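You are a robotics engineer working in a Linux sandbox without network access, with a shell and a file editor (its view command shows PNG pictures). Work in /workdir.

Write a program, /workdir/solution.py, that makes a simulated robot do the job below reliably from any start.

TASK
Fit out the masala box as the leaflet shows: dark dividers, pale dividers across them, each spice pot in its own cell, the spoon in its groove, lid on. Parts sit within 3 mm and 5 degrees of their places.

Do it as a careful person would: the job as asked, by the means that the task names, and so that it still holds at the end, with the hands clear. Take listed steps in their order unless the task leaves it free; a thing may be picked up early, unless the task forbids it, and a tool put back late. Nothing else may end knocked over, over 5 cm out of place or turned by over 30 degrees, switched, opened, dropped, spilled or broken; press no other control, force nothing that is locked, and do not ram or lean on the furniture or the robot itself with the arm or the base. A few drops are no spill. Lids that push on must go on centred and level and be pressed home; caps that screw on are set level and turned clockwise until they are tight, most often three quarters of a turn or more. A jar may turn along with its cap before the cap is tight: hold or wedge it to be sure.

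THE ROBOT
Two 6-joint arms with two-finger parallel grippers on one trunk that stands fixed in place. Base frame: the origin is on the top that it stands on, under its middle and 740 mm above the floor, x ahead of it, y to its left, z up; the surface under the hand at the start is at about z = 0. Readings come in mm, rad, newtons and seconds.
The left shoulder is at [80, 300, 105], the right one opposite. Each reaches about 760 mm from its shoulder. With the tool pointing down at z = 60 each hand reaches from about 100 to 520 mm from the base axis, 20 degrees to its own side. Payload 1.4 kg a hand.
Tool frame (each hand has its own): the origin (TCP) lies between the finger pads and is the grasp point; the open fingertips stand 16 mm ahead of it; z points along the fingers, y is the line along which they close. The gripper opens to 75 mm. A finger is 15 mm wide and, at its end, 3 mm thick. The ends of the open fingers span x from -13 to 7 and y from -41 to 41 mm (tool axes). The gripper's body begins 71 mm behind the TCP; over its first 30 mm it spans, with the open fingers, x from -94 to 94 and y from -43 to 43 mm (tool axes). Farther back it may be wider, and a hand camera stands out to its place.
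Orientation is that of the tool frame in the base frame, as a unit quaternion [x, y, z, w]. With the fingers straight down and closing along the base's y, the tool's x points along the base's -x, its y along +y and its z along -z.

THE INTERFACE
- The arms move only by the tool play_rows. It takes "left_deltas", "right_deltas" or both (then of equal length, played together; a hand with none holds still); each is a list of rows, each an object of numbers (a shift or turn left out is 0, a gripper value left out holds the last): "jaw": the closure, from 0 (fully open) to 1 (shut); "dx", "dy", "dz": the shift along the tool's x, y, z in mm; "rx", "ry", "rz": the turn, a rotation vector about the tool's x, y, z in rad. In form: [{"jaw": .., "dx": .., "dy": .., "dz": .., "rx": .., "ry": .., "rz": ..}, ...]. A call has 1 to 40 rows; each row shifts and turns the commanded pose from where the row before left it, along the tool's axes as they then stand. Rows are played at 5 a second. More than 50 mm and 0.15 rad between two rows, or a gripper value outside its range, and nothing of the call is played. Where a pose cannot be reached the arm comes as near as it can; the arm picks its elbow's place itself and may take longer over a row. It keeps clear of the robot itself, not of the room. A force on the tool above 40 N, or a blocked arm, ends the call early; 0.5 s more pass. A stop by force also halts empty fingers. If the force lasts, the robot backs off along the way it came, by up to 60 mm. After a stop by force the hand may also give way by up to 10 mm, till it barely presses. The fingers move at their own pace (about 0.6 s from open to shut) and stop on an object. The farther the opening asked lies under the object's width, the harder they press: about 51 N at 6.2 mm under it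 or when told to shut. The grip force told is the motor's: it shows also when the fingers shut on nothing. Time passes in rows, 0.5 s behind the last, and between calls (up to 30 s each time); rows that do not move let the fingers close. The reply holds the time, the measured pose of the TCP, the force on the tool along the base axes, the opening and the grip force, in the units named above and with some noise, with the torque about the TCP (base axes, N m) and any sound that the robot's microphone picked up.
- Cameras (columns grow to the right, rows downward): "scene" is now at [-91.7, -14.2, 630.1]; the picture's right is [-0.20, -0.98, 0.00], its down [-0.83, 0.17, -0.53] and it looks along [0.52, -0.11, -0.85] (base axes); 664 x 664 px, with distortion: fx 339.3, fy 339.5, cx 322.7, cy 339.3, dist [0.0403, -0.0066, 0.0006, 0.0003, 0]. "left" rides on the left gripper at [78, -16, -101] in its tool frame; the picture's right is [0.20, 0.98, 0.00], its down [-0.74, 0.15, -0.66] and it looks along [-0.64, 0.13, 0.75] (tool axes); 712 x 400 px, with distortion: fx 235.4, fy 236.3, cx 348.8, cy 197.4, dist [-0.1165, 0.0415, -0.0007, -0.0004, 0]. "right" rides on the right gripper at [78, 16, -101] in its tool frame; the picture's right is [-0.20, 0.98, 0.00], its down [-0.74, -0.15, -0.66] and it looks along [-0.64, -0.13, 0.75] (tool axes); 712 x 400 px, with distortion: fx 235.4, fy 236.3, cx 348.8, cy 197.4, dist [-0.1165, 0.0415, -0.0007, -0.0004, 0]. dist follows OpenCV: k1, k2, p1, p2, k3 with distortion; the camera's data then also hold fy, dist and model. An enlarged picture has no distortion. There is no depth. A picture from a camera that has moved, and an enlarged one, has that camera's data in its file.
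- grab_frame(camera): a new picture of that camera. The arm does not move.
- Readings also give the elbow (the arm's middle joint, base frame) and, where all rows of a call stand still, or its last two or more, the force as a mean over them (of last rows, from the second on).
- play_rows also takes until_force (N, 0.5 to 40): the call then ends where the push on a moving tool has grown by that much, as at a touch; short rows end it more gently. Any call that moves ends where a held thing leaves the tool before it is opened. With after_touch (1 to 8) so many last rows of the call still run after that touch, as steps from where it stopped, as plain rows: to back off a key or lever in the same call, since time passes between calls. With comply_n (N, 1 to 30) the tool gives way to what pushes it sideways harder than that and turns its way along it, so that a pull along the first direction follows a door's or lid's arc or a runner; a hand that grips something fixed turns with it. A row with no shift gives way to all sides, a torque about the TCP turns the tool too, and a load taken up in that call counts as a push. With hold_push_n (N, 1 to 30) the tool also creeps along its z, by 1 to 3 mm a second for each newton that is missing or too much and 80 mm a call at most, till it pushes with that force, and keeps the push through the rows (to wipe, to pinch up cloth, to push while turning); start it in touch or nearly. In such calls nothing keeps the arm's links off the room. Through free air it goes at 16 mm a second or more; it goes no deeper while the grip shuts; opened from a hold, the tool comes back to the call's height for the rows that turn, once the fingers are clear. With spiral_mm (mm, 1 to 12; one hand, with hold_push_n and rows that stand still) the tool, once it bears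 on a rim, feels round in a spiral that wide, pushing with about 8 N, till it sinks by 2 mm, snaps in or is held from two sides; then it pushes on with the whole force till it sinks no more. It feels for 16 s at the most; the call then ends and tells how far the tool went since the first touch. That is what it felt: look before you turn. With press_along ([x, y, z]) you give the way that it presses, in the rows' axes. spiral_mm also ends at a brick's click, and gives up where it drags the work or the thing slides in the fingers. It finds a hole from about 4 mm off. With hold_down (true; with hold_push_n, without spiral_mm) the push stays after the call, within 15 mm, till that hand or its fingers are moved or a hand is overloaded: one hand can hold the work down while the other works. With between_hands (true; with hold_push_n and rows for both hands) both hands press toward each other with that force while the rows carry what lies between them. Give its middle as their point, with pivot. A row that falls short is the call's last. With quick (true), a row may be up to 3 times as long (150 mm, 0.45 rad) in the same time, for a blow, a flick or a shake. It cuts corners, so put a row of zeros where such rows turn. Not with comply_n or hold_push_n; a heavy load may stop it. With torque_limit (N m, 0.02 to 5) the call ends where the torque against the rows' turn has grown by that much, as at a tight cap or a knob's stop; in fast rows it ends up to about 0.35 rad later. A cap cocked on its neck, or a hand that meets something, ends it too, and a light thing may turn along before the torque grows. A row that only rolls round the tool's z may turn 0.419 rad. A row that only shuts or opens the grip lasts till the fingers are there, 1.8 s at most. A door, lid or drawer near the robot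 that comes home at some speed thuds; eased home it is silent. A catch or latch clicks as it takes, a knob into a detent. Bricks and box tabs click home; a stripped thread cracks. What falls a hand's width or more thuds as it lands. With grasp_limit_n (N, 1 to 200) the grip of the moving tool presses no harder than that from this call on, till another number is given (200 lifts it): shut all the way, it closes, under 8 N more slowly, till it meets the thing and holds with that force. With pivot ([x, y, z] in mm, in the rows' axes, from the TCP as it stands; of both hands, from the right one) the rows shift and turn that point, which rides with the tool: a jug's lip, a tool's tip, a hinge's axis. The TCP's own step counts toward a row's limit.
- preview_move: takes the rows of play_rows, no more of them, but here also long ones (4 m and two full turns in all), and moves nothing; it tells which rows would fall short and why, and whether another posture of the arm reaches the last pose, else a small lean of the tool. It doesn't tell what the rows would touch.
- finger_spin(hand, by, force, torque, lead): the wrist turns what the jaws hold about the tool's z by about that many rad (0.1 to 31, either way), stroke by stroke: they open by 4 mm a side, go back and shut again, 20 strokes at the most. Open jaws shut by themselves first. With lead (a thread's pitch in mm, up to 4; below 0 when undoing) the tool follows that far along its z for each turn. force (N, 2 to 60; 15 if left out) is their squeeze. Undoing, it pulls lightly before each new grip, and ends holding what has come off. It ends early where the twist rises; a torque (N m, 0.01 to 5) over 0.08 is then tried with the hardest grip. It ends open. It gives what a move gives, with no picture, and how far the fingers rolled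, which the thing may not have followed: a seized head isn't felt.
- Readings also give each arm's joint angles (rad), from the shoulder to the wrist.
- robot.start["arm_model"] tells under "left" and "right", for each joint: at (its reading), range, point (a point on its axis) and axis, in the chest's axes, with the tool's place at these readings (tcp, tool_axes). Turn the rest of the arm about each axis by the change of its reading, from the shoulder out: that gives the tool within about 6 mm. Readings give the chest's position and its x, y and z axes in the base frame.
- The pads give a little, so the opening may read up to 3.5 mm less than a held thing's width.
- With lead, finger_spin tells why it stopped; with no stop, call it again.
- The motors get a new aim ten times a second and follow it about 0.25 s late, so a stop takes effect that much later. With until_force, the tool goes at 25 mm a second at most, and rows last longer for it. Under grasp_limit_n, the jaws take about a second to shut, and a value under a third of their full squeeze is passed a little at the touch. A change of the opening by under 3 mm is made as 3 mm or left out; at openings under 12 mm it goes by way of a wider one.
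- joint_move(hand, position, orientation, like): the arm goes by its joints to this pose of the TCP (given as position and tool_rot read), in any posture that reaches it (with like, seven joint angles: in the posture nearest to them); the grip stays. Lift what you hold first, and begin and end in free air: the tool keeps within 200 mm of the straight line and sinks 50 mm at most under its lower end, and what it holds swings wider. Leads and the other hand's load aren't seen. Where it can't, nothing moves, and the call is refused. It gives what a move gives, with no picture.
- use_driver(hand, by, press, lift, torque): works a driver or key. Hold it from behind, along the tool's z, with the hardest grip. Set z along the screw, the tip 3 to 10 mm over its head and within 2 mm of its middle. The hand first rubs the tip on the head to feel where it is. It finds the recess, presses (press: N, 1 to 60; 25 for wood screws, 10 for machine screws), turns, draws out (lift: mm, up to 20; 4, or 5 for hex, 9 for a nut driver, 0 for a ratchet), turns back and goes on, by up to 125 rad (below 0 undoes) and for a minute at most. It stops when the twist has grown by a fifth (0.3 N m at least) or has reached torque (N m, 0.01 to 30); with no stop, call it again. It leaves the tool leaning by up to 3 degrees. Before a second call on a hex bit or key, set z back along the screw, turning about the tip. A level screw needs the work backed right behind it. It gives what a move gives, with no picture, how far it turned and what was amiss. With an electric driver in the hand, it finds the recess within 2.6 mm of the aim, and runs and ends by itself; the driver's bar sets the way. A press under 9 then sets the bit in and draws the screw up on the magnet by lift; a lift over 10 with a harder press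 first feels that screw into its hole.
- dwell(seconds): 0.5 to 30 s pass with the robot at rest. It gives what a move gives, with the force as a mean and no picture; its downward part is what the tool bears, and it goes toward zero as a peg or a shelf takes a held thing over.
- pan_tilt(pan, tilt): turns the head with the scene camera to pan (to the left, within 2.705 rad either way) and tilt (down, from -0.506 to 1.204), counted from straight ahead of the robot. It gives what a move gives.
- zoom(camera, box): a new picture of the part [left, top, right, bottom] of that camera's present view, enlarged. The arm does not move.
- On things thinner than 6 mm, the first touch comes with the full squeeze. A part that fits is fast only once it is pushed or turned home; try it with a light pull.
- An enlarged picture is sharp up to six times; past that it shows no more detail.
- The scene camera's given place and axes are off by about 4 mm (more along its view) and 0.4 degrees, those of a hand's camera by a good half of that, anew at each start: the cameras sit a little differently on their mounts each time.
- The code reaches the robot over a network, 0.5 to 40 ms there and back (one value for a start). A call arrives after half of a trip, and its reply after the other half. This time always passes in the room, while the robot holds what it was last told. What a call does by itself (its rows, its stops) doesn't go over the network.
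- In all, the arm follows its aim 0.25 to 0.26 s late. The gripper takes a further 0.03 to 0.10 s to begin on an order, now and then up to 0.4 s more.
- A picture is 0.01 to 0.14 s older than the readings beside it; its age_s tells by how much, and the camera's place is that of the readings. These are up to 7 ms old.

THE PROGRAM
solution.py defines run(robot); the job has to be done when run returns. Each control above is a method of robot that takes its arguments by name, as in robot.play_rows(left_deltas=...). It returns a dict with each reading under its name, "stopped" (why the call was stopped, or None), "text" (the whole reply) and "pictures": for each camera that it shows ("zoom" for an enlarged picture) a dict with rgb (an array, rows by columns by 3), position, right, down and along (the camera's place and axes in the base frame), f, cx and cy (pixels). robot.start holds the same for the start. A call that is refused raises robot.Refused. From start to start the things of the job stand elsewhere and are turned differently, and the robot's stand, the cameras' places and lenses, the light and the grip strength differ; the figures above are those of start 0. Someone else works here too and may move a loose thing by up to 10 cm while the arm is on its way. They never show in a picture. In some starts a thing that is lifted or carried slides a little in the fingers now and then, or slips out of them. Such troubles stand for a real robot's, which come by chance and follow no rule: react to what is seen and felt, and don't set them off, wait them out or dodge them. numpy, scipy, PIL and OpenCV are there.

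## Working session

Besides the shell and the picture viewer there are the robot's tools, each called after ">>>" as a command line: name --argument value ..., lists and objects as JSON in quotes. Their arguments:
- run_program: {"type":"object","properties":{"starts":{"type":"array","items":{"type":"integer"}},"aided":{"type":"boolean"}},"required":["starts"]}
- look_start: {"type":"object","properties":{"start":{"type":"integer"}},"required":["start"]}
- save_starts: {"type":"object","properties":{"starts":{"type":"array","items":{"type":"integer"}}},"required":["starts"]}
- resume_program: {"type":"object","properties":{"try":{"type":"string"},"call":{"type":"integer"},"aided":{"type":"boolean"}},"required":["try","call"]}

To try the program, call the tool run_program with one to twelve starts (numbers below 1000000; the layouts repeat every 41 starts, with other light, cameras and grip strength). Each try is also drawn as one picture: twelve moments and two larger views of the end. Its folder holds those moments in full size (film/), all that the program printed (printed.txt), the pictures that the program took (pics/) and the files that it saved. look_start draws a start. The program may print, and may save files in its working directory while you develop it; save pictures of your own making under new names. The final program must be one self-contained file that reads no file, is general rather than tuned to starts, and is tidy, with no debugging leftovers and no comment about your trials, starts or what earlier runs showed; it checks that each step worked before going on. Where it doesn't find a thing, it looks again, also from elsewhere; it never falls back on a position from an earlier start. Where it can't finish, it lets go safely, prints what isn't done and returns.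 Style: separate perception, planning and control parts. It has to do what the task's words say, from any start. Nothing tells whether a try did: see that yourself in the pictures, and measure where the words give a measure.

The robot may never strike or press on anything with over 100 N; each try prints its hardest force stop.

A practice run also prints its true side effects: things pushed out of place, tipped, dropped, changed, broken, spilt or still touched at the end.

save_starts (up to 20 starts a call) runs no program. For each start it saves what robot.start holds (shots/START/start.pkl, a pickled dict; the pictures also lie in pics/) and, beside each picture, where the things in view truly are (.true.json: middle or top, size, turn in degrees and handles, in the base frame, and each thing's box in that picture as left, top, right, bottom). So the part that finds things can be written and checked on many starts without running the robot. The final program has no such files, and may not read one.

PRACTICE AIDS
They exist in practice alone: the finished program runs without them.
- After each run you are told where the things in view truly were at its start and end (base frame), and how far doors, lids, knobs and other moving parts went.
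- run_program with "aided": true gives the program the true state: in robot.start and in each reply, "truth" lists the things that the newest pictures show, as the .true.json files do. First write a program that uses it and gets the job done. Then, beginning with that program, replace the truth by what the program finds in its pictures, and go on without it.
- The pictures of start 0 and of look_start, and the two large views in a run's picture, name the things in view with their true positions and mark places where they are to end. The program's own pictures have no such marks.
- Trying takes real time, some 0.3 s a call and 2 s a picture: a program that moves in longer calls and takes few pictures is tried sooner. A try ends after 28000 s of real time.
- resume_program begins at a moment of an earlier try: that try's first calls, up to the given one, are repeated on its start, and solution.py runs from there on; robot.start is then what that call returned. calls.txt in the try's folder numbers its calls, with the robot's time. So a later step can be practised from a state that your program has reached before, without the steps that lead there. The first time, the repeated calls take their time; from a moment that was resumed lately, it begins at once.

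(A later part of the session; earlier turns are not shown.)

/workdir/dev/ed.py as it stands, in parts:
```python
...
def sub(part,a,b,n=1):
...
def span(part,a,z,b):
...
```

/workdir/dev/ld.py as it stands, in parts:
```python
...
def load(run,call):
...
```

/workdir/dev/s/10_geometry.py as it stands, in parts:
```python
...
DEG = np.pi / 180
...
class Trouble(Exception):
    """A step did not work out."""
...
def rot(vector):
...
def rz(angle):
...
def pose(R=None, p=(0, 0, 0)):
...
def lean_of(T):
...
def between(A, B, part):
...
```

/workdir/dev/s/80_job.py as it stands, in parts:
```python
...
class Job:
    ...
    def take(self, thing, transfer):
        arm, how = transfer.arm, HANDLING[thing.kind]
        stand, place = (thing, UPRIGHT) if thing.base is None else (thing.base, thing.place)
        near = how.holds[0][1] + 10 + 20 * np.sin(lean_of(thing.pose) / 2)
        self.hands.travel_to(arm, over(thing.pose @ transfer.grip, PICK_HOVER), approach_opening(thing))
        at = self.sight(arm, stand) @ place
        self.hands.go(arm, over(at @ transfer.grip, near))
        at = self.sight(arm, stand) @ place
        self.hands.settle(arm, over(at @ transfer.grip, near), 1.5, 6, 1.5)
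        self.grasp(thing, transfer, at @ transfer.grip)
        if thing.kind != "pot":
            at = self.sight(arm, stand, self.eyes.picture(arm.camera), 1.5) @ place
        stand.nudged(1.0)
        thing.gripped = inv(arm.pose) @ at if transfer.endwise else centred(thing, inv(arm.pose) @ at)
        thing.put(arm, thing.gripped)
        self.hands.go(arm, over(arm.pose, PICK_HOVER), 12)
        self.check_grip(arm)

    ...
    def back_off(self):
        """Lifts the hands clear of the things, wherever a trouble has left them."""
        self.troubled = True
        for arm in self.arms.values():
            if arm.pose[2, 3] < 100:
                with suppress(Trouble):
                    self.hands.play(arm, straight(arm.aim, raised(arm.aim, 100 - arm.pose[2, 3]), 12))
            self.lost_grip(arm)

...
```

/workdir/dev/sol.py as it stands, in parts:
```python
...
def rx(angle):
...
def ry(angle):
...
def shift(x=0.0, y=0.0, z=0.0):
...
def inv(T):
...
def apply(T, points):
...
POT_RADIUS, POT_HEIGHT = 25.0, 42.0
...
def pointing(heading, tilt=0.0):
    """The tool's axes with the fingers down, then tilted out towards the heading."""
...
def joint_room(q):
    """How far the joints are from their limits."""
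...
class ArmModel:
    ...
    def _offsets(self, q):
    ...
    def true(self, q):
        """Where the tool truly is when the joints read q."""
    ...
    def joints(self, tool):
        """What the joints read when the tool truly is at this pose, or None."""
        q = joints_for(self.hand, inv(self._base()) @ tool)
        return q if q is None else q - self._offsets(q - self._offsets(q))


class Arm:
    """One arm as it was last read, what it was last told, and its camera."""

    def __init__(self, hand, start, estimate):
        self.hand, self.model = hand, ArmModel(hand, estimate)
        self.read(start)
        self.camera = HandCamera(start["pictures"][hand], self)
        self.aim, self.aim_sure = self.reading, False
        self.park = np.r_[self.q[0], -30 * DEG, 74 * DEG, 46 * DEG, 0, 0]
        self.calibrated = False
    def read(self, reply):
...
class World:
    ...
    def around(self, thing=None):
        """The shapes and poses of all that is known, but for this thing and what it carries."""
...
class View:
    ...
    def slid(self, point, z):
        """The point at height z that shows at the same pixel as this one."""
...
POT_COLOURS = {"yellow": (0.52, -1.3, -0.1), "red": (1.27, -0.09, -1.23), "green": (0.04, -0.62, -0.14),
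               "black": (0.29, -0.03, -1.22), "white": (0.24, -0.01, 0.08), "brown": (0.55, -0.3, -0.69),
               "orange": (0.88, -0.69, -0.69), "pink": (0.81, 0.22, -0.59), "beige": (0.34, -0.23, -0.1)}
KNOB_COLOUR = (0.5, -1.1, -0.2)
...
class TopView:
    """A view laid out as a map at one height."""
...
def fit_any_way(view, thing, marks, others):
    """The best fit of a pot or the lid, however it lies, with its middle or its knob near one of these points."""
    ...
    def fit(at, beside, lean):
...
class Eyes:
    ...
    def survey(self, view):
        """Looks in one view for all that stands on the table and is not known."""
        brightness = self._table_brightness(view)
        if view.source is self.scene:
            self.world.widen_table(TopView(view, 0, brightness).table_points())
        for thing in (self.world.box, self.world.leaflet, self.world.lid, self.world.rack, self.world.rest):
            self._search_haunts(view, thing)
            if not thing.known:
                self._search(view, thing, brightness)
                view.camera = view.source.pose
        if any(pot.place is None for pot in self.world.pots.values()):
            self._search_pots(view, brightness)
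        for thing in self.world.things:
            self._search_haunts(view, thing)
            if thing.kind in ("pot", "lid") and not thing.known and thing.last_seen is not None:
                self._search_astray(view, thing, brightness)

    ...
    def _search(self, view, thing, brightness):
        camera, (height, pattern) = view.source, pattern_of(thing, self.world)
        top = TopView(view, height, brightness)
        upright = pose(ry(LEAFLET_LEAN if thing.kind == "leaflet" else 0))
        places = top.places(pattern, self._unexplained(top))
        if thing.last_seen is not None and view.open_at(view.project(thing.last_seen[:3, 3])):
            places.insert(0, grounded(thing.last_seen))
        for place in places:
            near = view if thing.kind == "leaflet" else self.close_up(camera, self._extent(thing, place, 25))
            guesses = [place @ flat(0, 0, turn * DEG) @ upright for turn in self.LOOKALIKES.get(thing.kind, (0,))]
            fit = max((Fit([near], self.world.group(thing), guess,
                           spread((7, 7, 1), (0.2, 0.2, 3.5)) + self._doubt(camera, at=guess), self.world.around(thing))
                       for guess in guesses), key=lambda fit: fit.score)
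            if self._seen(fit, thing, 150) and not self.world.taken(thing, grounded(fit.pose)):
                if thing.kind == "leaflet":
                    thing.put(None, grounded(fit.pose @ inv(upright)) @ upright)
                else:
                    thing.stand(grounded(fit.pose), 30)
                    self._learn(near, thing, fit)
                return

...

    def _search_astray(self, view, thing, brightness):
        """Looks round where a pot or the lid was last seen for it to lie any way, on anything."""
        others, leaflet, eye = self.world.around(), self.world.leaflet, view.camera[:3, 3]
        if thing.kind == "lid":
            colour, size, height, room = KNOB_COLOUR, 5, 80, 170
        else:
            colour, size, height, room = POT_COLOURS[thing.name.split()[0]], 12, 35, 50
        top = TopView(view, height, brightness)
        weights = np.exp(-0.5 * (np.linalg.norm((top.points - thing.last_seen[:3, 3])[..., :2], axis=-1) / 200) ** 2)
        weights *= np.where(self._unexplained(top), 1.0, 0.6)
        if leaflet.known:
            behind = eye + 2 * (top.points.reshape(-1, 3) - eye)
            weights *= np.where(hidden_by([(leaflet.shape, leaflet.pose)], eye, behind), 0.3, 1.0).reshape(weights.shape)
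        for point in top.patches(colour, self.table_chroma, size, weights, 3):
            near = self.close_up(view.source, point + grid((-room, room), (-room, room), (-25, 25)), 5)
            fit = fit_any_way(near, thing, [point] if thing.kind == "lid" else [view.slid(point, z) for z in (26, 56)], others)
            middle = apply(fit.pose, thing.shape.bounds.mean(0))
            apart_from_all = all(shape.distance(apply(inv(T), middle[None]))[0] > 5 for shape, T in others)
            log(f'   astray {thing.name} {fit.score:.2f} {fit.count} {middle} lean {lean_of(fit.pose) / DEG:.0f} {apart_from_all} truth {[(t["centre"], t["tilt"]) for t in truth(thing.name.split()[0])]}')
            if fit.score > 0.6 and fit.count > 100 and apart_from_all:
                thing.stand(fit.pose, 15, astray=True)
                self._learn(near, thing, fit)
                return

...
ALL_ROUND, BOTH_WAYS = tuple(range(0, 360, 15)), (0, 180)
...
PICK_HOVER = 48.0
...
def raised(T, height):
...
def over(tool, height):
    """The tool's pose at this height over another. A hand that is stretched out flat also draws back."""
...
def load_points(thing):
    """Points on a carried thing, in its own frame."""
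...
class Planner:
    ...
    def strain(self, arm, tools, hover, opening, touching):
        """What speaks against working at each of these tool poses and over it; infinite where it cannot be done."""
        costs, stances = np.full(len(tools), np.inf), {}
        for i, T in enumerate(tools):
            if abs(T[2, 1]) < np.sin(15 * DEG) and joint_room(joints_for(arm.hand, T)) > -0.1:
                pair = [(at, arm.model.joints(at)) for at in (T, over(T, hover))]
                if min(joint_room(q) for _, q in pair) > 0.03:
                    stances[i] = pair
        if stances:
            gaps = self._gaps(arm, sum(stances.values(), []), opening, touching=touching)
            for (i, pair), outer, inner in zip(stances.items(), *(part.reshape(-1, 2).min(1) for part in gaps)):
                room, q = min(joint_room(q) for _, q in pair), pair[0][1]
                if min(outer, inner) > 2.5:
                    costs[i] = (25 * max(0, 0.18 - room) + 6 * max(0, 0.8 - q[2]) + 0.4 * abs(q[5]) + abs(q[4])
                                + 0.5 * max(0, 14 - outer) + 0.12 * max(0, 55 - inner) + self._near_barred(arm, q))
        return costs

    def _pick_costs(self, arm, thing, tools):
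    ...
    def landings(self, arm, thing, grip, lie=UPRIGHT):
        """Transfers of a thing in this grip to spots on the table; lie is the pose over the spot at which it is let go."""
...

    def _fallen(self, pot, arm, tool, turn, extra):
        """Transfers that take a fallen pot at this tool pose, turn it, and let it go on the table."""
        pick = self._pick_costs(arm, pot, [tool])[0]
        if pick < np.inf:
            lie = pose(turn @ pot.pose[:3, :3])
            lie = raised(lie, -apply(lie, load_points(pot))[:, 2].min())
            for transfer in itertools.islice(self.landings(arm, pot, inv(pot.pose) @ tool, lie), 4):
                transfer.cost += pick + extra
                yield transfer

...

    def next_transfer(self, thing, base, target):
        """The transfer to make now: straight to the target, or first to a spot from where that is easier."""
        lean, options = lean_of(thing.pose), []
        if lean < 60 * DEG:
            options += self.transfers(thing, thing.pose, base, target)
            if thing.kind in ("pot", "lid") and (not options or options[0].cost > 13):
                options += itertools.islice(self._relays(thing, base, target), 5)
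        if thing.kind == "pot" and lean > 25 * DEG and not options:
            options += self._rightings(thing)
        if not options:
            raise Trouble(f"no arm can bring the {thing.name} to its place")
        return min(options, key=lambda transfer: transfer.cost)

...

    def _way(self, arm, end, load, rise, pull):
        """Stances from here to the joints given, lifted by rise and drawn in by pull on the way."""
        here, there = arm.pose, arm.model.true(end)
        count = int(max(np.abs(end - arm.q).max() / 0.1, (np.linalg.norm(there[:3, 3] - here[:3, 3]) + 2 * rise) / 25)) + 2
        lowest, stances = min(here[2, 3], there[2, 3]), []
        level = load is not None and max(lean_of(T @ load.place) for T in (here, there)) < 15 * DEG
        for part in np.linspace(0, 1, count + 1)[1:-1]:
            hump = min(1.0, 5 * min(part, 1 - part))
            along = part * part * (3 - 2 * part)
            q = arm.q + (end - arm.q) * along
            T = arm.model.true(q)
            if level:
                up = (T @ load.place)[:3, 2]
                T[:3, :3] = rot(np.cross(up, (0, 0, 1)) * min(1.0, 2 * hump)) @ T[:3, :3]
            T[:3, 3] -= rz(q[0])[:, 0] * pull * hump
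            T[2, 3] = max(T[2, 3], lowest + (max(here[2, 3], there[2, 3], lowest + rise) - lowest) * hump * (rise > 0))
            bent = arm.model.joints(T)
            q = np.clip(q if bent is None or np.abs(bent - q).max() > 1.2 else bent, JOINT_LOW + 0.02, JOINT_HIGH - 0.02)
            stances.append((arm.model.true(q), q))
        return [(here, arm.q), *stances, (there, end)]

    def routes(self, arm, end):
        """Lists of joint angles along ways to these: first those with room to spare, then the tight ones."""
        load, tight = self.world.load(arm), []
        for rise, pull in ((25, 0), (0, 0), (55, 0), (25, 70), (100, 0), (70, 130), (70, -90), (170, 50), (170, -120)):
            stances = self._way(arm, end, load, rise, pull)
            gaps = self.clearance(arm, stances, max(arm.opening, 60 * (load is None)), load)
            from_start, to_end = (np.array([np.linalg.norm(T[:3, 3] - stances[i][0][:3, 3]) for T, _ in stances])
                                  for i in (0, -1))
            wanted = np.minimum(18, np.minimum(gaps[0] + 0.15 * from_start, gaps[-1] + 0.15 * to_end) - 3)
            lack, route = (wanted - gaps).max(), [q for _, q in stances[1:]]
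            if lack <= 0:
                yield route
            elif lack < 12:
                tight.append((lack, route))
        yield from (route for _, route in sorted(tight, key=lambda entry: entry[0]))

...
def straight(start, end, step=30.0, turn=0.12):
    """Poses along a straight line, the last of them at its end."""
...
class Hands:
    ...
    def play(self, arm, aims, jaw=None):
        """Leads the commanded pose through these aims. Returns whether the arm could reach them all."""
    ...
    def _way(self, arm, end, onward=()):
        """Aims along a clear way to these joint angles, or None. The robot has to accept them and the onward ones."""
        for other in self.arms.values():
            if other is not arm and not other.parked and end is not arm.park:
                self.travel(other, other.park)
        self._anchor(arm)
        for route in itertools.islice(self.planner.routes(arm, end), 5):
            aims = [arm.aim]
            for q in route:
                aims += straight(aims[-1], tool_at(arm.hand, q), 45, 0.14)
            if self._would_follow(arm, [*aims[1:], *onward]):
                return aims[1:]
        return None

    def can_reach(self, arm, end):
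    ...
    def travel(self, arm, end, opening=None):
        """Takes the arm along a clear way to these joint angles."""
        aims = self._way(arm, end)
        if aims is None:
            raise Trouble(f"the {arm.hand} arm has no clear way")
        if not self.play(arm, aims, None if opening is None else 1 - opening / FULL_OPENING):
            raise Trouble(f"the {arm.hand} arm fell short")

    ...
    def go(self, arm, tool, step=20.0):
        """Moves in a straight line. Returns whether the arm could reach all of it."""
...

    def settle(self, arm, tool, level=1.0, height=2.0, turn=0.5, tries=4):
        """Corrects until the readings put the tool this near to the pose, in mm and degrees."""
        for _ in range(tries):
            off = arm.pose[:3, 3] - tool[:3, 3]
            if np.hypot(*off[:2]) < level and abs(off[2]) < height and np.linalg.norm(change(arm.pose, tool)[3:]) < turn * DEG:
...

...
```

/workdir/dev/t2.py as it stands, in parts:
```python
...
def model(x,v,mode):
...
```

```bash
cd /workdir/dev; L=../runs/024_start53/log.txt; grep -n "REST\|gone\|TRUTH\|checkpoint" $L | cut -c1-150 | head -48; grep "END" $L | tail -4; cat rp.py | head -50
```

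```text
20:   fit10 SPOON_REST+1 sc=0.39 n=474 moved=[ 2.2 -0.5 -2.8  0.   0.   1.2] at=[255.  144.1  -2.8  43.2   0. ]
21:   fit11 SPOON_REST+1 sc=0.58 n=469 moved=[-2.   0.3 -1.9 -0.   0.   1.3] at=[ 254.7  144.1   -1.9 -136.7    0.1]
74:== checkpoint call 33 dark divider
158:== checkpoint call 77 dark divider
285:== checkpoint call 132 pale divider
344:== checkpoint call 159 pale divider
462:== checkpoint call 210 yellow pot
558:== checkpoint call 257 red pot
601:   fit194 SPOON_REST+1 sc=0.57 n=469 moved=[-0.2  0.1 -0.5 -0.   0.   0. ] at=[ 247.   142.4   -0.5 -136.8    0. ]
686:== checkpoint call 322 green pot
770:== checkpoint call 362 black pot
831:== checkpoint call 391 white pot
949:== checkpoint call 451 brown pot
989:   fit308 SPOON_REST+1 sc=0.27 n=468 moved=[ 1.   2.  -0.3  0.  -0.   0.9] at=[ 246.2  141.4   -0.3 -135.8    0. ]
990:   fit309 SPOON_REST+1 sc=0.27 n=468 moved=[-2.   2.4 -2.3  0.4 -0.4  1.1] at=[ 248.7  143.1   -2.3 -135.6    0.5]
991:   fit310 SPOON_REST+1 sc=0.34 n=469 moved=[ 1.7  2.7  1.2 -0.9 -0.3  3.4] at=[ 246.2  140.4    1.2 -133.3    1. ]
992:   gone spoon rest
1000:   fit314 SPOON_REST+1 sc=0.24 n=467 moved=[-2.3  2.  -0.3  0.   0.   1.1] at=[ 248.6  143.7   -0.3 -135.6    0. ]
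1001:   fit315 SPOON_REST+1 sc=0.28 n=472 moved=[ 7.3 -2.1 -0.9  0.   0.   1.1] at=[252.3 147.   -0.9  44.4   0. ]
1003:   fit316 SPOON_REST+1 sc=0.30 n=472 moved=[ 3.9 -3.7 -1.  -0.   0.  -9.5] at=[252.3 147.   -1.   44.5   0.1]
1004:   fit317 SPOON_REST+1 sc=0.32 n=468 moved=[ 4.2  3.2 -0.3 -0.  -0.1 -7. ] at=[ 247.1  140.7   -0.3 -133.     0.1]
1006:   fit318 SPOON_REST+1 sc=0.25 n=472 moved=[23.5  2.4 -0.1  0.1  0.  -3.7] at=[243.  138.1  -0.1  44.3   0.1]
1007:   fit319 SPOON_REST+1 sc=0.21 n=468 moved=[-2.7 -3.6 -0.3 -0.  -0.  -3.7] at=[ 228.1  123.4   -0.3 -135.7    0.1]
1009:   fit320 SPOON_REST+1 sc=0.13 n=472 moved=[  3.4 -10.1   0.   -0.   -0.  -13.5] at=[275.4 170.9   0.   46.5   0. ]
1010:   fit321 SPOON_REST+1 sc=0.16 n=467 moved=[ -2.9  10.5  -0.2  -0.   -0.  -15. ] at=[ 275.5  170.3   -0.2 -135.     0. ]
1134:   fit388 SPOON_REST+1 sc=0.26 n=467 moved=[-2.8  2.3 -0.5 -0.   0.   1.2] at=[ 249.3  143.8   -0.5 -135.5    0. ]
1135:   fit389 SPOON_REST+1 sc=0.28 n=472 moved=[ 7.3 -2.3 -1.   0.   0.1  1.1] at=[252.5 146.8  -1.   44.4   0.1]
1137:   fit390 SPOON_REST+1 sc=0.24 n=472 moved=[-3.5 -0.6 -0.7  0.   0.  -8.9] at=[242.4 136.8  -0.7  45.1   0. ]
1138:   fit391 SPOON_REST+1 sc=0.33 n=468 moved=[-2.4  2.3 -0.  -0.1 -0.  -7. ] at=[ 247.3  140.6   -0.  -133.     0.1]
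1140:   fit392 SPOON_REST+1 sc=0.18 n=472 moved=[ -3.5  -6.9  -0.4  -0.1  -0.  -15.4] at=[266.3 160.5  -0.4  44.6   0.1]
1141:   fit393 SPOON_REST+1 sc=0.17 n=467 moved=[  0.6   7.5  -0.2   0.    0.  -14.8] at=[ 268.2  162.7   -0.2 -134.8    0. ]
1143:   fit394 SPOON_REST+1 sc=0.22 n=472 moved=[21.8  0.1  0.   0.  -0.  -3.4] at=[237.5 132.3   0.   44.6   0. ]
1144:   fit395 SPOON_REST+1 sc=0.16 n=468 moved=[-2.7 -1.1  0.1 -0.   0.  -2.9] at=[ 224.   118.7    0.1 -134.9    0. ]
1220:== checkpoint call 568 orange pot
1261:   fit429 SPOON_REST+1 sc=0.26 n=467 moved=[-5.1  2.5 -0.2  0.   0.1  1.4] at=[ 251.1  145.2   -0.2 -135.3    0.1]
1262:   fit430 SPOON_REST+1 sc=0.29 n=472 moved=[ 7.2 -2.6 -0.7  0.   0.   1.1] at=[252.7 146.6  -0.7  44.4   0. ]
1264:   fit431 SPOON_REST+1 sc=0.27 n=472 moved=[ 2.8 -1.8 -0.5  0.  -0.  -9.5] at=[247.1 141.2  -0.5  44.5   0. ]
1265:   fit432 SPOON_REST+1 sc=0.34 n=468 moved=[-2.5  2.6 -0.1 -0.  -0.  -7. ] at=[ 247.6  140.5   -0.1 -133.     0.1]
1267:   fit433 SPOON_REST+1 sc=0.19 n=472 moved=[ -4.3  -7.1  -0.4  -0.    0.  -15.4] at=[266.  159.8  -0.4  44.6   0. ]
1268:   fit434 SPOON_REST+1 sc=0.18 n=467 moved=[  0.5   8.   -0.2  -0.    0.  -15.1] at=[ 268.7  162.6   -0.2 -135.1    0. ]
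1270:   fit435 SPOON_REST+1 sc=0.18 n=472 moved=[ 6.9  4.7  0.2 -0.  -0.  -2. ] at=[227.1 121.3   0.2  46.    0. ]
1271:   fit436 SPOON_REST+1 sc=0.16 n=468 moved=[-1.3 -4.9  0.3 -0.   0.1 -1.6] at=[ 223.2  117.3    0.3 -133.6    0.1]
1339:== checkpoint call 624 pink pot
1413:== checkpoint call 658 beige pot
1505:== checkpoint call 688 spoon
1510:   fit519 SPOON_REST+1 sc=0.25 n=467 moved=[-5.1  2.4 -0.2  0.   0.1  1.3] at=[ 251.   145.3   -0.2 -135.4    0.1]
1511:   fit520 SPOON_REST+1 sc=0.28 n=472 moved=[ 7.3 -2.5 -0.8  0.   0.   1.1] at=[252.6 146.7  -0.8  44.4   0. ]
1513:   fit521 SPOON_REST+1 sc=0.23 n=472 moved=[-4.9 -0.5 -0.2  0.  -0.  -9. ] at=[241.6 135.8  -0.2  45.    0. ]
END pink rose petal pot [353.0, 84.0, 27.0] 123.0 0
END beige sesame pot [315.0, 39.0, 27.0] 173.0 0
END little wooden spice spoon [246.0, 144.0, 16.0] -125.0 0
END glazed masala box lid [190.0, -127.0, 28.0] -50.0 0
# offline helpers: pictures of a run, replay, refit
import pickle,glob,json,sys,os
sys.path.insert(0,'/workdir/dev')
import sol
from sol import *
np.set_printoptions(precision=1,suppress=True,linewidth=190)
def rdir(r): return r if os.path.isdir(r) else glob.glob(f'/workdir/runs/{r}')[0]
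def picfiles(run): return sorted(glob.glob(rdir(run)+'/pics/*.png'),key=lambda f:(int(f.split('/')[-1].split('_')[0]),f))
def loadpic(f):
    p=json.load(open(f[:-3]+'json'));p['rgb']=cv2.imread(f)[:,:,::-1].copy();return p
class Replay:
    class Refused(Exception): pass
    def __init__(s,run,start=None):
        s.rec=pickle.load(open(rdir(run)+'/rec.pkl','rb'));s.files=picfiles(run);s.k=0;s.p=3
        s.start=pickle.load(open(start or rdir(run)+'/start.pkl','rb'))
        s.start['pictures']={c:loadpic(f) for c,f in zip(('left','right','scene'),s.files)}
    def __getattr__(s,name):
        def call(**k):
            n,nm,kk,r=s.rec[s.k];s.k+=1
            assert nm==name,(n,nm,name)
            r=dict(r)
            if name in('zoom','grab_frame'):
                r['pictures']={'zoom' if name=='zoom' else k['camera']:loadpic(s.files[s.p])};s.p+=1
            return r
        return call
_F={}
def fits(run):
    if run not in _F: _F[run]={f['n']:f for f in pickle.load(open(rdir(run)+'/fits.pkl','rb'))}
    return _F[run]
def views_of(run,f):
    o=[]
    for idx,cam,cov,tc in f['views']:
        v=View(loadpic(picfiles(run)[idx]),type('C',(),dict(pose=cam)),tc);v.covered=cv2.imdecode(np.frombuffer(cov,np.uint8),0);o.append(v)
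    return o
def solids(L,sub={}): return [(sub.get(n) or getattr(sol,n),T) for n,T in L]
def refit(run,n,sub={},**k):
    f=fits(run)[n];a=dict(views=views_of(run,f),parts=solids(f['parts'],sub),guess=f['guess'],cov=f['cov'],others=solids(f['others'],sub),starts=f['starts']);a.update(k)
    return Fit(**a)
def stored(run,n):
    f=fits(run)[n];o=Fit.__new__(Fit);o.views=views_of(run,f);o.parts=solids(f['parts']);o.others=solids(f['others']);o.pose=f['pose'];o.random=np.random.default_rng(0);o.score=f['score'];return o
def gam(im,g=0.6): return (255*(im/255.)**g).astype(np.uint8)
def draw(fit,k=0,sc=1,crop=None,label=''):
    v=fit.views[k];im=gam(np.clip(np.exp(v.logs)-8,0,255));im[v.covered>0]=im[v.covered>0]*0.7
    im=cv2.resize(im,None,fx=sc,fy=sc,interpolation=cv2.INTER_CUBIC);P=(fit._edges(v,2500)[1]+.5)*sc-.5
    for p in P: cv2.circle(im,tuple((p*16).astype(int)),8,(0,255,0),-1,cv2.LINE_AA,4)
    if crop and len(P):
        c=np.clip((P.min(0)+P.max(0))/2-np.array(crop)/2,0,np.maximum(np.array(im.shape[1::-1])-crop,0)).astype(int);im=im[c[1]:c[1]+crop[1],c[0]:c[0]+crop[0]].copy()
    cv2.putText(im,f'{label} {fit.score:.2f}',(5,18),0,0.55,(255,255,255),2)
    return im
def tile(ims,n,out='/workdir/dev/a.png',size=1):
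```

```bash
cd /workdir/dev; cat s/35_world.py s/45_search.py; sed -n 1,74p s/20_kit.py
```

```text
# ======================================================================================
# What is known about the table
# ======================================================================================

class Thing:
    """A part with its pose. place is counted from its base: another thing, an arm, or None for the table.

    A part is astray when it has come to rest in some other way than flat on the table or in a place of its
    own. haunts are the bases and places where it has lain or was about to be put.
    """

    def __init__(self, estimate, name, kind, shape):
        self.estimate, self.name, self.kind, self.shape = estimate, name, kind, shape
        self.base, self.place, self.unknowns, self.astray = None, None, [], False
        self.gripped, self.last_seen, self.haunts = None, None, []
        self.radius, self.score = np.linalg.norm(shape.bounds[1, :2]), 0.0

    @property
    def known(self):
        return self.place is not None and (not isinstance(self.base, Thing) or self.base.known)

    @property
    def pose(self):
        if self.unknowns:
            return self.place @ twist(self.estimate.values[self.unknowns])
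        return self.place if self.base is None else self.base.pose @ self.place

    def put(self, base, place):
        self.base, self.place, self.unknowns, self.astray = base, place, [], False

    def stand(self, place, doubt, astray=False):
        """Has it rest loose within about this distance of a pose."""
        self.put(None, place)
        self.unknowns, self.astray = self.estimate.add(np.zeros(6)), astray
        self.nudged(doubt)

    def nudged(self, by):
        if self.unknowns:
            turns = np.array([self.astray, self.astray, self.kind != "pot"]) / self.radius
            self.estimate.loosen(self.unknowns, by * np.r_[1, 1, self.astray, turns])

    def lose(self):
        if self.known:
            self.last_seen = self.pose
        self.put(None, None)


class World:
    def __init__(self):
        self.estimate = Estimate()
        self.things = []
        self.leaflet = self._new("leaflet", "leaflet", LEAFLET)
        self.box, self.lid = self._new("box", "box", BOX), self._new("lid", "lid", LID)
        self.rack, self.rest = self._new("divider rack", "rack", RACK), self._new("spoon rest", "rest", SPOON_REST)
        self.spoon = self._new("spoon", "spoon", SPOON, self.rest, shift(z=SPOON_REST_HEIGHT))
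        self.dividers = [self._new(f"{kind} divider", kind, DARK if kind == "dark" else PALE, self.rack, place)
                         for kind, place in RACKED]
        self.pots = {colour: self._new(f"{colour} pot", "pot", POT) for colour in CELLS}
        self.table = np.vstack([circle(70, 0, 8)[:, :2] + (x, base[1]) for base in BASES.values() for x in (-180, 60)])

    def _new(self, name, kind, shape, base=None, place=None):
        thing = Thing(self.estimate, name, kind, shape)
        self.things.append(thing)
        if base is not None:
            thing.put(base, place)
            thing.haunts.append((base, place))
        return thing

    def on(self, base):
        return [thing for thing in self.things if thing.base is base and thing.place is not None]

    def standing(self):
        """The parts that are known to rest loose."""
        return [thing for thing in self.things if thing.unknowns]

    def group(self, thing):
        """The shapes of a thing and of what it carries, with their poses in its frame."""
        return [(thing.shape, np.eye(4))] + [(part.shape, part.place) for part in self.on(thing)]

    def load(self, arm):
        return next(iter(self.on(arm)), None)

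    def around(self, thing=None):
        """The shapes and poses of all that is known, but for this thing and what it carries."""
        return [(other.shape, other.pose) for other in self.things
                if other.known and (thing is None or thing not in (other, other.base))]

    def taken(self, thing, place):
        """Whether something else stands on the table where this thing would at this place."""
        footprint = apply(place, grid(*(np.linspace(low + 6, high - 6, 7) for low, high in thing.shape.bounds.T[:2]), [3]))
        return any(shape.distance(apply(inv(T), footprint)).min() < -1 for shape, T in self.around(thing))

    def widen_table(self, points):
        self.table = cv2.convexHull(np.vstack([self.table, points]).astype(np.float32))[:, 0]

    def inside_table(self, points):
        """How far each point lies inside the table's edge, seen from above."""
        sides = np.roll(self.table, -1, 0) - self.table
        inward = sides[:, ::-1] * (-1, 1) / np.linalg.norm(sides, axis=1)[:, None]
        return (points[:, :2] @ inward.T - (self.table * inward).sum(1)).min(1)


# ======================================================================================
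# Perception: finding the parts from afar, by their colours on a top-down map
# ======================================================================================

# Red and blue against green, and brightness, all as logarithms. The pots' bands are counted from the table beside them.
POT_COLOURS = {"yellow": (0.52, -1.3, -0.1), "red": (1.27, -0.09, -1.23), "green": (0.04, -0.62, -0.14),
               "black": (0.29, -0.03, -1.22), "white": (0.24, -0.01, 0.08), "brown": (0.55, -0.3, -0.69),
               "orange": (0.88, -0.69, -0.69), "pink": (0.81, 0.22, -0.59), "beige": (0.34, -0.23, -0.1)}
KNOB_COLOUR = (0.5, -1.1, -0.2)
MATERIALS = {"wood": ((0.36, -0.29, -0.7), (0.17, 0.17, 0.6)), "pale": ((0.15, -0.34, 0.1), (0.17, 0.17, 0.35)),
             "dark": ((0.1, -0.12, -1.2), (0.25, 0.25, 0.45)), "paper": ((0.02, -0.07, 0.35), (0.09, 0.09, 0.4))}


def table_colour(view):
    """The commonest chroma in front of the robot, and the brightness that goes with it."""
    pixels = view.project(grid(np.arange(0, 600, 8), np.arange(-500, 500, 8), [0]))
    logs = sample(view.logs, pixels[None, view.open_at(pixels)])[0]
    tints = chroma(logs)
    counts, reds, blues = np.histogram2d(*tints.T, bins=50, range=((-1, 1), (-1, 1)))
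    red, blue = np.unravel_index(cv2.blur(counts, (3, 3)).argmax(), counts.shape)
    alike = np.hypot(*(tints - (reds[red] + 0.02, blues[blue] + 0.02)).T) < 0.1
    return np.median(tints[alike], 0), np.median(logs[alike, 1])


def frame_of(x, y, width):
    """The four strips that lie round a rectangle of these half sizes."""
    return [(-x - width, x + width, s * y, s * (y + width)) for s in (-1, 1)] + \
           [(s * x, s * (x + width), -y, y) for s in (-1, 1)]


def pattern_of(thing, world):
    """How a thing looks from above: the height to look at, and strips that show or lack a material."""
    if thing.kind == "box":
        return 20, [("wood", 1.0, frame_of(76, 92, 16)), ("foreign", 0.7, [(-70, 70, -85, 85)]),
                    ("wood", -0.7, frame_of(110, 126, 12))]
    if thing.kind == "lid":
        return 24, [("wood", 1.0, frame_of(86, 102, 12)), ("wood", -0.3, frame_of(112, 128, 10)),
                    ("wood", -1.0, [(-62, 62, 22, 78), (-62, 62, -78, -22)])]
    if thing.kind == "leaflet":
        return 0, [("paper", 1.0, [(3, 110, -195, 195)]), ("paper", -1.0, [(-30, -6, -210, 210)]),
                   ("paper", -0.5, [(-20, 70, 235, 265), (-20, 70, -265, -235)])]
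    if thing.kind == "rack":
        strips = [(part.kind, 0.3, [(-85, 85, part.place[1, 3] - 5, part.place[1, 3] + 5)]) for part in world.on(thing)]
        return 20, strips + [("foreign", 0.5, [(-50, 50, -45, 45)]), ("foreign", -0.5, frame_of(100, 62, 10))]
    if thing.kind == "rest":
        return 12, [("pale", 1.0, [(-52, 52, -4, 4)]), ("foreign", 0.3, [(-38, 38, -11, 11)]),
                    ("foreign", -1.0, frame_of(64, 24, 10))]
    raise ValueError(thing.kind)


class TopView:
    """A view laid out as a map at one height."""

    CELL, LOW, HIGH = 3.0, np.array([-200.0, -850.0]), np.array([950.0, 900.0])

    def __init__(self, view, z, brightness):
        x, y = np.meshgrid(*(np.arange(a, b, self.CELL) for a, b in zip(self.LOW, self.HIGH)))
        self.points = np.stack([x, y, np.full_like(x, z)], -1)
        pixels = view.project(self.points)
        logs = sample(view.logs, pixels)
        self.open = view.open_at(pixels)
        self.colour = np.dstack([chroma(logs), logs[..., 1] - brightness])
        self.foreign = sample(view.foreign, pixels)[..., 0]

    def material(self, name):
        if name == "foreign":
            share = self.foreign
        else:
            middle, width = MATERIALS[name]
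            share = np.exp(-0.5 * (((self.colour - middle) / width) ** 2).sum(-1))
        return np.where(self.open, share, 0.3).astype(np.float32)

    def table_points(self):
        """The outline of the largest patch of the table's colour."""
        bare = cv2.morphologyEx((self.open & (self.foreign < 0.1)).astype(np.uint8), cv2.MORPH_OPEN, np.ones((5, 5)))
        _, labels, stats, _ = cv2.connectedComponentsWithStats(bare)
        large = 1 + np.flatnonzero(stats[1:, cv2.CC_STAT_AREA] * self.CELL ** 2 > 100 ** 2)
        return self.points[np.isin(labels, large)][:, :2]

    def _peaks(self, scores, count, gap):
        scores = scores.copy()
        for _ in range(count):
            row, column = np.unravel_index(scores.argmax(), scores.shape)
            yield scores[row, column], row, column
            cv2.circle(scores, (int(column), int(row)), int(gap / self.CELL), -9, -1)

    def places(self, pattern, allowed, count=3):
        """The poses at which a pattern fits best."""
        reach = int(1.42 * max(np.abs(strips).max() for _, _, strips in pattern) / self.CELL) + 1
        offsets = np.stack(np.meshgrid(*[np.arange(-reach, reach + 1) * self.CELL] * 2), -1)
        maps = {name: self.material(name) for name, _, _ in pattern}
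        yaws, scores = np.arange(0, 360, 6) * DEG, []
        for yaw in yaws:
            x, y = np.moveaxis(offsets @ rz(yaw)[:2, :2], -1, 0)
            kernels = dict.fromkeys(maps, 0.0)
            for name, weight, strips in pattern:
                inside = np.any([((x - a) * (x - b) <= 0) & ((y - c) * (y - d) <= 0) for a, b, c, d in strips], 0)
                kernels[name] = kernels[name] + weight * inside / inside.sum()
            scores.append(sum(cv2.filter2D(maps[name], -1, kernels[name].astype(np.float32)) for name in maps))
        best, which = np.where(allowed, np.max(scores, 0), -9).astype(np.float32), np.argmax(scores, 0)
        return [flat(*self.points[row, column, :2], yaws[which[row, column]])
                for _, row, column in self._peaks(best, count, 30)]

    def discs(self, allowed, count):
        """The places that look most like a pot's top: an even disc that differs from what lies round it."""
        offsets = np.arange(-12, 13) * self.CELL
        radius = np.hypot(*np.meshgrid(offsets, offsets))
        disc, ring = (((a <= radius) & (radius <= b)).astype(np.float32) for a, b in ((0, 17), (28, 35)))
        disc, ring = disc / disc.sum(), ring / ring.sum()
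        colour = (self.colour * (1, 1, 0.6)).astype(np.float32)
        inner = cv2.filter2D(colour, -1, disc)
        uneven = np.sqrt(np.maximum(cv2.filter2D(colour ** 2, -1, disc) - inner ** 2, 0).sum(-1))
        foreign = self.material("foreign")
        scores = cv2.filter2D(foreign, -1, disc) - cv2.filter2D(foreign, -1, ring) - 1.5 * uneven
        peaks = self._peaks(np.where(allowed & self.open, scores, -9).astype(np.float32), count, 36)
        return [flat(*self.points[row, column, :2]) for score, row, column in peaks if score > 0.05]

    def patches(self, colour, table_chroma, size, weights, count):
        """The points where a patch of about this size has most of a colour."""
        off = (self.colour - np.r_[table_chroma, 0.15] - colour) / (2 * colour_scatter(colour))
        share = np.exp(-0.5 * (off ** 2).sum(-1)) * self.open * weights
        scores = cv2.GaussianBlur(share.astype(np.float32), (0, 0), size / self.CELL)
        return [self.points[row, column] for score, row, column in self._peaks(scores, count, 45) if score > 0.01]


def band_colour(view, pot, others):
    """The colour of the band of a pot at this pose, or None where too little shows. Its top may glare."""
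    eye = view.camera[:3, 3]
    band = np.vstack([circle(25.5, z, 48) for z in (11, 15, 21, 25)])
    sight = apply(inv(pot), eye) - band
    band = apply(pot, band[(band * sight)[:, :2].sum(1) > 0.12 * 25.5 * np.linalg.norm(sight, axis=1)])
    table = np.vstack([circle(radius, 0, 40) for radius in (38, 46, 54, 62)]) + pot[:3, 3] * (1, 1, 0)
    band, table = (view.project(points)[view.open_at(view.project(points)) & ~hidden_by(others, eye, points)]
                   for points in (band, table))
    table = table[view.foreign[tuple(table.astype(int).T[::-1])] < 0.1]
    if min(len(band), len(table)) < 8:
        return None
    logs = np.median(sample(view.logs, band[None])[0], 0) - np.median(sample(view.logs, table[None])[0], 0)
    return np.r_[chroma(logs), logs[1]]


def colour_scatter(colour):
    """By how much the looks of a colour differ from one light to another."""
    return np.r_[0.03 + (0.07, 0.11) * np.abs(np.subtract(colour, POT_COLOURS["white"]))[:2], 0.14]


def colour_name(colour):
    """The pot whose band has this colour, or None if that is not plain."""
    (gap, name), (next_gap, _) = sorted((np.linalg.norm((colour - band) / colour_scatter(band)), name)
                                        for name, band in POT_COLOURS.items())[:2]
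    log(f'   colour {name} {colour * 100} gaps {gap:.1f} {next_gap:.1f}')
    return name if gap < 5.5 and next_gap - gap > 0.8 else None


def fit_any_way(view, thing, marks, others):
    """The best fit of a pot or the lid, however it lies, with its middle or its knob near one of these points."""
    if thing.kind == "lid":
        mark, beside, turn, flips = shift(z=50), 3, 5, [np.eye(4)]
        attitudes = [rz(yaw * DEG) for yaw in range(0, 180, 10)]
    else:
        mark, beside, turn, flips = shift(z=POT_HEIGHT / 2), 7, 0.01, [np.eye(4), pose(rx(np.pi))]
        attitudes = [rz(i * 2 * np.pi / count) @ ry(lean * DEG)
                     for lean, count in ((0, 1), (42, 8), (90, 12), (180, 1)) for i in range(count)]

    def fit(at, beside, lean):
        sight = np.r_[apply(inv(at), view.camera[:3, 3]), 0, 0, 0]
        cov = spread(beside, (lean, lean, turn)) + np.outer(sight, sight) * 12 ** 2 / (sight @ sight)
        return Fit([view], alone(thing.shape), at @ inv(mark), adjoint(mark) @ cov @ adjoint(mark).T, others, 150)

    def merit(fit):
        return fit.score * min(1.0, fit.count / 250) ** 0.25

    fits = [fit(pose(R, point), beside, 9) for point in marks for R in attitudes]
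    for _ in range(2):
        fits.sort(key=merit, reverse=True)
        fits = fits[:1] + [fit(rough.pose @ mark @ flip, 3, 4) for rough in fits[:3] for flip in flips]
    return max(fits, key=merit)

# ======================================================================================
# The parts of the kit and their places, from the leaflet
#
# Each part's frame lies under its middle. The box's x runs along the groove to the right and
# its y from the groove to the back.
# ======================================================================================

FLOOR, LEDGE, RIM = 6.0, 24.0, 34.0
GRID_Y, PITCH, SLOT = 16.0, 58.0, 2.6
DIVIDER_HALF, DIVIDER_HEIGHT = 87.0, 26.0
POT_RADIUS, POT_HEIGHT = 25.0, 42.0
SPOON_REST_HEIGHT = 12.0
LEAFLET_LEAN = 30 * DEG


def unslotted(half):
    """The stretches of a wall or a divider that lie beside its two slots."""
    inner, outer = PITCH / 2 - SLOT, PITCH / 2 + SLOT
    return (-half, -outer), (-inner, inner), (outer, half)


def box_shape():
    front, back = GRID_Y - 88, GRID_Y + 88
    blocks = [(-98, 98, -114, 114, 0, FLOOR), (-63, 63, -104, -77, FLOOR, 20),
              (-88, 88, back, 108, FLOOR, RIM), (-88, 88, -108, -104, FLOOR, RIM), (-88, 88, -77, front, FLOOR, RIM)]
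    for s in (-1, 1):
        blocks += [(s * 92, s * 98, -114, 114, FLOOR, LEDGE), (-92, 92, s * 108, s * 114, FLOOR, LEDGE),
                   (s * 88, s * 92, -108, 108, FLOOR, RIM), (s * 63, s * 88, -104, -77, FLOOR, RIM)]
        blocks += [(a, b, GRID_Y + s * 85, GRID_Y + s * 88, FLOOR, RIM) for a, b in unslotted(88)]
        blocks += [(s * 85, s * 88, GRID_Y + a, GRID_Y + b, FLOOR, RIM) for a, b in unslotted(85)]
    return Shape(blocks)


def divider_shape(notches_up):
    whole, notched = ((0, 13), (13, 26)) if notches_up else ((13, 26), (0, 13))
    return Shape([(-DIVIDER_HALF, DIVIDER_HALF, -2, 2, *whole)]
                 + [(a, b, -2, 2, *notched) for a, b in unslotted(DIVIDER_HALF)], step=2.0, fewest=7)


def lid_shape():
    blocks = [(-84, 84, -5, 5, 30, 33)]
    for s in (-1, 1):
        blocks += [(s * 93, s * 98, -114, 114, 0, 30), (-93, 93, s * 109, s * 114, 0, 30),
                   (s * 84, s * 98, -114, 114, 30, 33), (-84, 84, s * 100, s * 114, 30, 33)]
    return Shape(blocks, drums=[(0, 0, 9, 45, 55)])


BOX, LID = box_shape(), lid_shape()
DARK, PALE = divider_shape(True), divider_shape(False)
POT = Shape(drums=[(0, 0, 25.2, 0, 41)], step=2.0,
            rings=[(0, 0, 25.45, 6.65), (0, 0, 25.35, 29.7), (0, 0, 25.6, 41.05), (0, 0, 22.3, 41.9)])
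SPOON = Shape([(-56, 35, -4.4, 4.4, 2, 5.4)], drums=[(45, 0, 9, 0.5, 3.2)], step=1.5, fewest=4,
              rings=[(45, 0, 11.1, 6.5), (45, 0, 9.7, 6.5), (45, 0, 6.7, 3.3)])
RACK = Shape([(-55, 55, -50, 50, 0, FLOOR)]
             + [(s * 39, s * 55, y0, y1, FLOOR, 15) for s in (-1, 1)
                for y0, y1 in ((-50, -44.8), (-39.2, -16.8), (-11.2, 11.2), (16.8, 39.2), (44.8, 50))])
SPOON_REST = Shape([(-40, 40, -15, 15, 0, 3), (-40, -32, -15, 15, 3, 12), (32, 40, -15, 15, 3, 12)])
LEAFLET = Shape([(0, 1, -210, 210, 0, 300)], step=6.0)

# Where the dividers stand in their rack, and where they go in the box.
RACKED = [(kind, shift(0, y, FLOOR)) for kind, y in (("dark", 42), ("dark", 14), ("pale", -14), ("pale", -42))]
SLOTS = {"dark": [flat(0, GRID_Y + s * PITCH / 2, 0, FLOOR) for s in (1, -1)],
         "pale": [flat(s * PITCH / 2, GRID_Y, 90 * DEG, FLOOR) for s in (1, -1)]}

# The tall parts show this far from where they are, seen against the box's edges from its front.
LOOK_OFF = shift(-0.3, 0.8)

# The pots, row by row from the back and each row from the left.
POT_ROWS = (("yellow", "red", "green"), ("black", "white", "brown"), ("orange", "pink", "beige"))
CELLS = {colour: shift((column - 1) * PITCH, GRID_Y + (1 - row) * PITCH, FLOOR) @ LOOK_OFF
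         for row, colours in enumerate(POT_ROWS) for column, colour in enumerate(colours)}
GROOVE = shift(0, -90.5, 20)
LID_ON = shift(0, 0, LEDGE) @ LOOK_OFF
```

```bash
cd /workdir/dev; cp -r s s_024; cat ed.py build.sh; cat > e1.py <<'E'
from ed import *
# ways
span('60','    def _way(self, arm, end, load, rise, pull):','    def routes(self','''    def _way(self, arm, end, load, rise, pull):
        """Stances from here to the joints given, lifted by rise and drawn in by pull as far as the joints allow."""
        here, there = arm.pose, arm.model.true(end)
        count = int(max(np.abs(end - arm.q).max() / 0.1, (np.linalg.norm(there[:3, 3] - here[:3, 3]) + 2 * rise) / 25)) + 2
        lowest, stances = min(here[2, 3], there[2, 3]), []
        rise = rise and max(rise, min(abs(here[2, 3] - there[2, 3]), 120))
        level = load is not None and max(lean_of(T @ load.place) for T in (here, there)) < 15 * DEG
        for part in np.linspace(0, 1, count + 1)[1:-1]:
            hump = min(1.0, 5 * min(part, 1 - part))
            q = arm.q + (end - arm.q) * part * part * (3 - 2 * part)
            T = arm.model.true(q)
            if level:
                up = (T @ load.place)[:3, 2]
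                T[:3, :3] = rot(np.cross(up, (0, 0, 1)) * min(1.0, 2 * hump)) @ T[:3, :3]
            T[:3, 3] -= rz(q[0])[:, 0] * pull * hump
            T[2, 3] = max(T[2, 3], lowest + rise * hump)
            q = arm.model.joints_toward(q, T)
            stances.append((arm.model.true(q), q))
        return [(here, arm.q), *stances, (there, end)]

''')
sub('30','''        return q if q is None else q - self._offsets(q - self._offsets(q))
''','''        return q if q is None else q - self._offsets(q - self._offsets(q))

    def joints_toward(self, q, tool):
        """The joints that come nearest to this pose from q. To get there, the hand may lean outward a little."""
        start, outward, room = self.true(q), -rz(q[0])[:, 1], min(joint_room(q), 0.02)
        for share, lean in itertools.product((1, 0.75, 0.5, 0.25), (0, 3, 7, 12)):
            T = between(start, tool, share)
            nearer = self.joints(pose(rot(outward * lean * DEG) @ T[:3, :3], T[:3, 3]))
            if joint_room(nearer) >= room:
                return nearer
        return q
''')
sub('70','''                return aims[1:]
        return None
''','''                return aims[1:]
        return None
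''')
sub('70','''        if aims is None:
            raise Trouble(f"the {arm.hand} arm has no clear way")
''','''        if aims is None:
            arm.aim_sure = False
            raise Trouble(f"the {arm.hand} arm has no clear way")
''')
sub('70','''    def settle(self, arm''','''    def lift(self, arm, height):
        """Raises the hand by this much, as straight as its joints allow."""
        self.go(arm, arm.model.true(arm.model.joints_toward(arm.q, over(arm.pose, height))), 12)

    def settle(self, arm''')
import re
p='s/80_job.py';t=open(p).read()
assert t.count('self.hands.go(arm, over(arm.pose, PICK_HOVER), 12)')==3
t=t.replace('self.hands.go(arm, over(arm.pose, PICK_HOVER), 12)','self.hands.lift(arm, PICK_HOVER)');open(p,'w').write(t)
sub('80','''                    self.hands.play(arm, straight(arm.aim, raised(arm.aim, 100 - arm.pose[2, 3]), 12))
''','''                    self.hands.lift(arm, 100 - arm.pose[2, 3])
''')
sub('60','''                room, q = min(joint_room(q) for _, q in pair), pair[0][1]
''','''                room, elbow, q = min(joint_room(q) for _, q in pair), min(q[2] for _, q in pair), pair[0][1]
''')
sub('60','6 * max(0, 0.8 - q[2])','6 * max(0, 0.8 - elbow)')
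E
python3 e1.py; sh build.sh; grep -n "def between" -A6 s/10_geometry.py
```

```text
import glob
def sub(part,a,b,n=1):
    p=glob.glob(f'/workdir/dev/s/{part}*')[0];t=open(p).read()
    assert t.count(a)==n,(t.count(a),a)
    open(p,'w').write(t.replace(a,b))
def span(part,a,z,b):
    "replace from a up to (not including) z"
    p=glob.glob(f'/workdir/dev/s/{part}*')[0];t=open(p).read()
    assert t.count(a)==1,(t.count(a),a)
    i=t.index(a);j=len(t) if z is None else t.index(z,i)
    open(p,'w').write(t[:i]+b+t[j:])
#!/bin/sh
cd /workdir/dev; cat s/*.py > sol.py
116:def between(A, B, part):
117-    turn = rotvec(A[:3, :3].T @ B[:3, :3])
118-    return pose(A[:3, :3] @ rot(turn * part), A[:3, 3] + (B[:3, 3] - A[:3, 3]) * part)
119-
120-
121-def grid(*axes):
122-    return np.array(list(itertools.product(*axes)), float)
```

```bash
cd /workdir/dev; cat > e2.py <<'E'
from ed import *
span('60','    def _fallen(self','    def next_transfer','''    def _fallen(self, pot, arm, tools, turn, extra):
        """Transfers that take a fallen pot at the first of these tool poses that will do, turn it, and let it go."""
        picks = self._pick_costs(arm, pot, tools) + 6 * np.arange(len(tools))
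        if picks.min() < np.inf:
            lie = pose(turn @ pot.pose[:3, :3])
            lie = raised(lie, -apply(lie, load_points(pot))[:, 2].min())
            for transfer in itertools.islice(self.landings(arm, pot, inv(pot.pose) @ tools[picks.argmin()], lie), 4):
                transfer.cost += picks.min() + extra
                yield transfer

    def _rightings(self, pot):
        """Transfers that help a fallen pot up: to its foot, from its head to its side, or out into the open."""
        middle, lean = apply(pot.pose, (0, 0, POT_HEIGHT / 2)), lean_of(pot.pose)
        upward = pot.pose[:3, 2] * np.sign(pot.pose[2, 2])
        azimuths = [np.arctan2(*pot.pose[1::-1, 2])] if lean < 170 * DEG else np.array(ALL_ROUND[::3]) * DEG
        for arm, azimuth, (side, flattest) in itertools.product(self.arms.values(), azimuths, ((1, 55), (-1, 40))):
            for slant in (40, 30, 15, 0):
                R = pointing(azimuth + (side < 0) * np.pi, -side * slant * DEG)
                left = max(0, lean - (slant + flattest) * DEG)
                if left < 37 * DEG or lean > 130 * DEG and left < 115 * DEG:
                    tools = [pose(R, middle + along * upward - R @ (0, 0, 7)) for along in (0, 8, 15)]
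                    yield from self._fallen(pot, arm, tools, rot(rz(azimuth)[:, 1] * (left - lean)), 15 * left)
            for tilt in (0, 16, 30) if abs(lean - 90 * DEG) < 15 * DEG else ():
                R = pointing(azimuth + side * np.pi / 2, tilt * DEG)
                tools = [pose(R, middle + (0, 0, up) - R @ (0, 0, 9)) for up in (10, 18)]
                yield from self._fallen(pot, arm, tools, np.eye(3), 25)

''')
sub('45','''KNOB_COLOUR = (0.5, -1.1, -0.2)
''','''KNOB_COLOUR, SPOON_COLOUR = (0.5, -1.1, -0.2), (0.38, -0.34, -0.05)
''')
span('45','def fit_any_way','    def fit(at, beside','''def fit_any_way(view, thing, marks, others):
    """The best fit of a loose part, however it lies, with its middle, knob or bowl near one of these points."""
    if thing.kind == "pot":
        mark, beside, turn, flips = shift(z=POT_HEIGHT / 2), 7, 0.01, [np.eye(4), pose(rx(np.pi))]
        attitudes = [rz(i * 2 * np.pi / count) @ ry(lean * DEG)
                     for lean, count in ((0, 1), (42, 8), (90, 12), (180, 1)) for i in range(count)]
    else:
        mark, round_to = (shift(z=50), 180) if thing.kind == "lid" else (shift(45, 0, 4), 360)
        beside, turn, flips = 3, 5, [np.eye(4)]
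        attitudes = [rz(yaw * DEG) for yaw in range(0, round_to, 10)]

''')
span('50','    def _search_astray','        top = TopView(view, height, brightness)\n        weights','''    def _search_astray(self, view, thing, brightness):
        """Looks round where a pot, the spoon or the lid was last seen for it to lie any way, on anything."""
        others, leaflet, eye = self.world.around(), self.world.leaflet, view.camera[:3, 3]
        if thing.kind == "pot":
            colour, size, heights, room = POT_COLOURS[thing.name.split()[0]], 12, (26, 56), 50
        else:
            colour, size, heights, room = (KNOB_COLOUR, 5, (80,), 170) if thing.kind == "lid" else (SPOON_COLOUR, 7, (14,), 110)
''')
sub('50','        top = TopView(view, height, brightness)\n        weights','        top = TopView(view, np.mean(heights), brightness)\n        weights')
sub('50','''[point] if thing.kind == "lid" else [view.slid(point, z) for z in (26, 56)], others)''','''[view.slid(point, z) for z in heights], others)''')
sub('50','''if thing.kind in ("pot", "lid") and not thing.known and thing.last_seen is not None:''','''if thing.kind in ("pot", "spoon", "lid") and not thing.known and thing.last_seen is not None:''')
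E
python3 e2.py; sh build.sh; grep -n "\.lose()" s/*.py
```

```text
s/80_job.py:71:                thing.lose()
s/80_job.py:89:            stand.lose()
s/80_job.py:148:            thing.lose()
s/80_job.py:253:            thing.lose()
s/80_job.py:269:            thing.lose()
```

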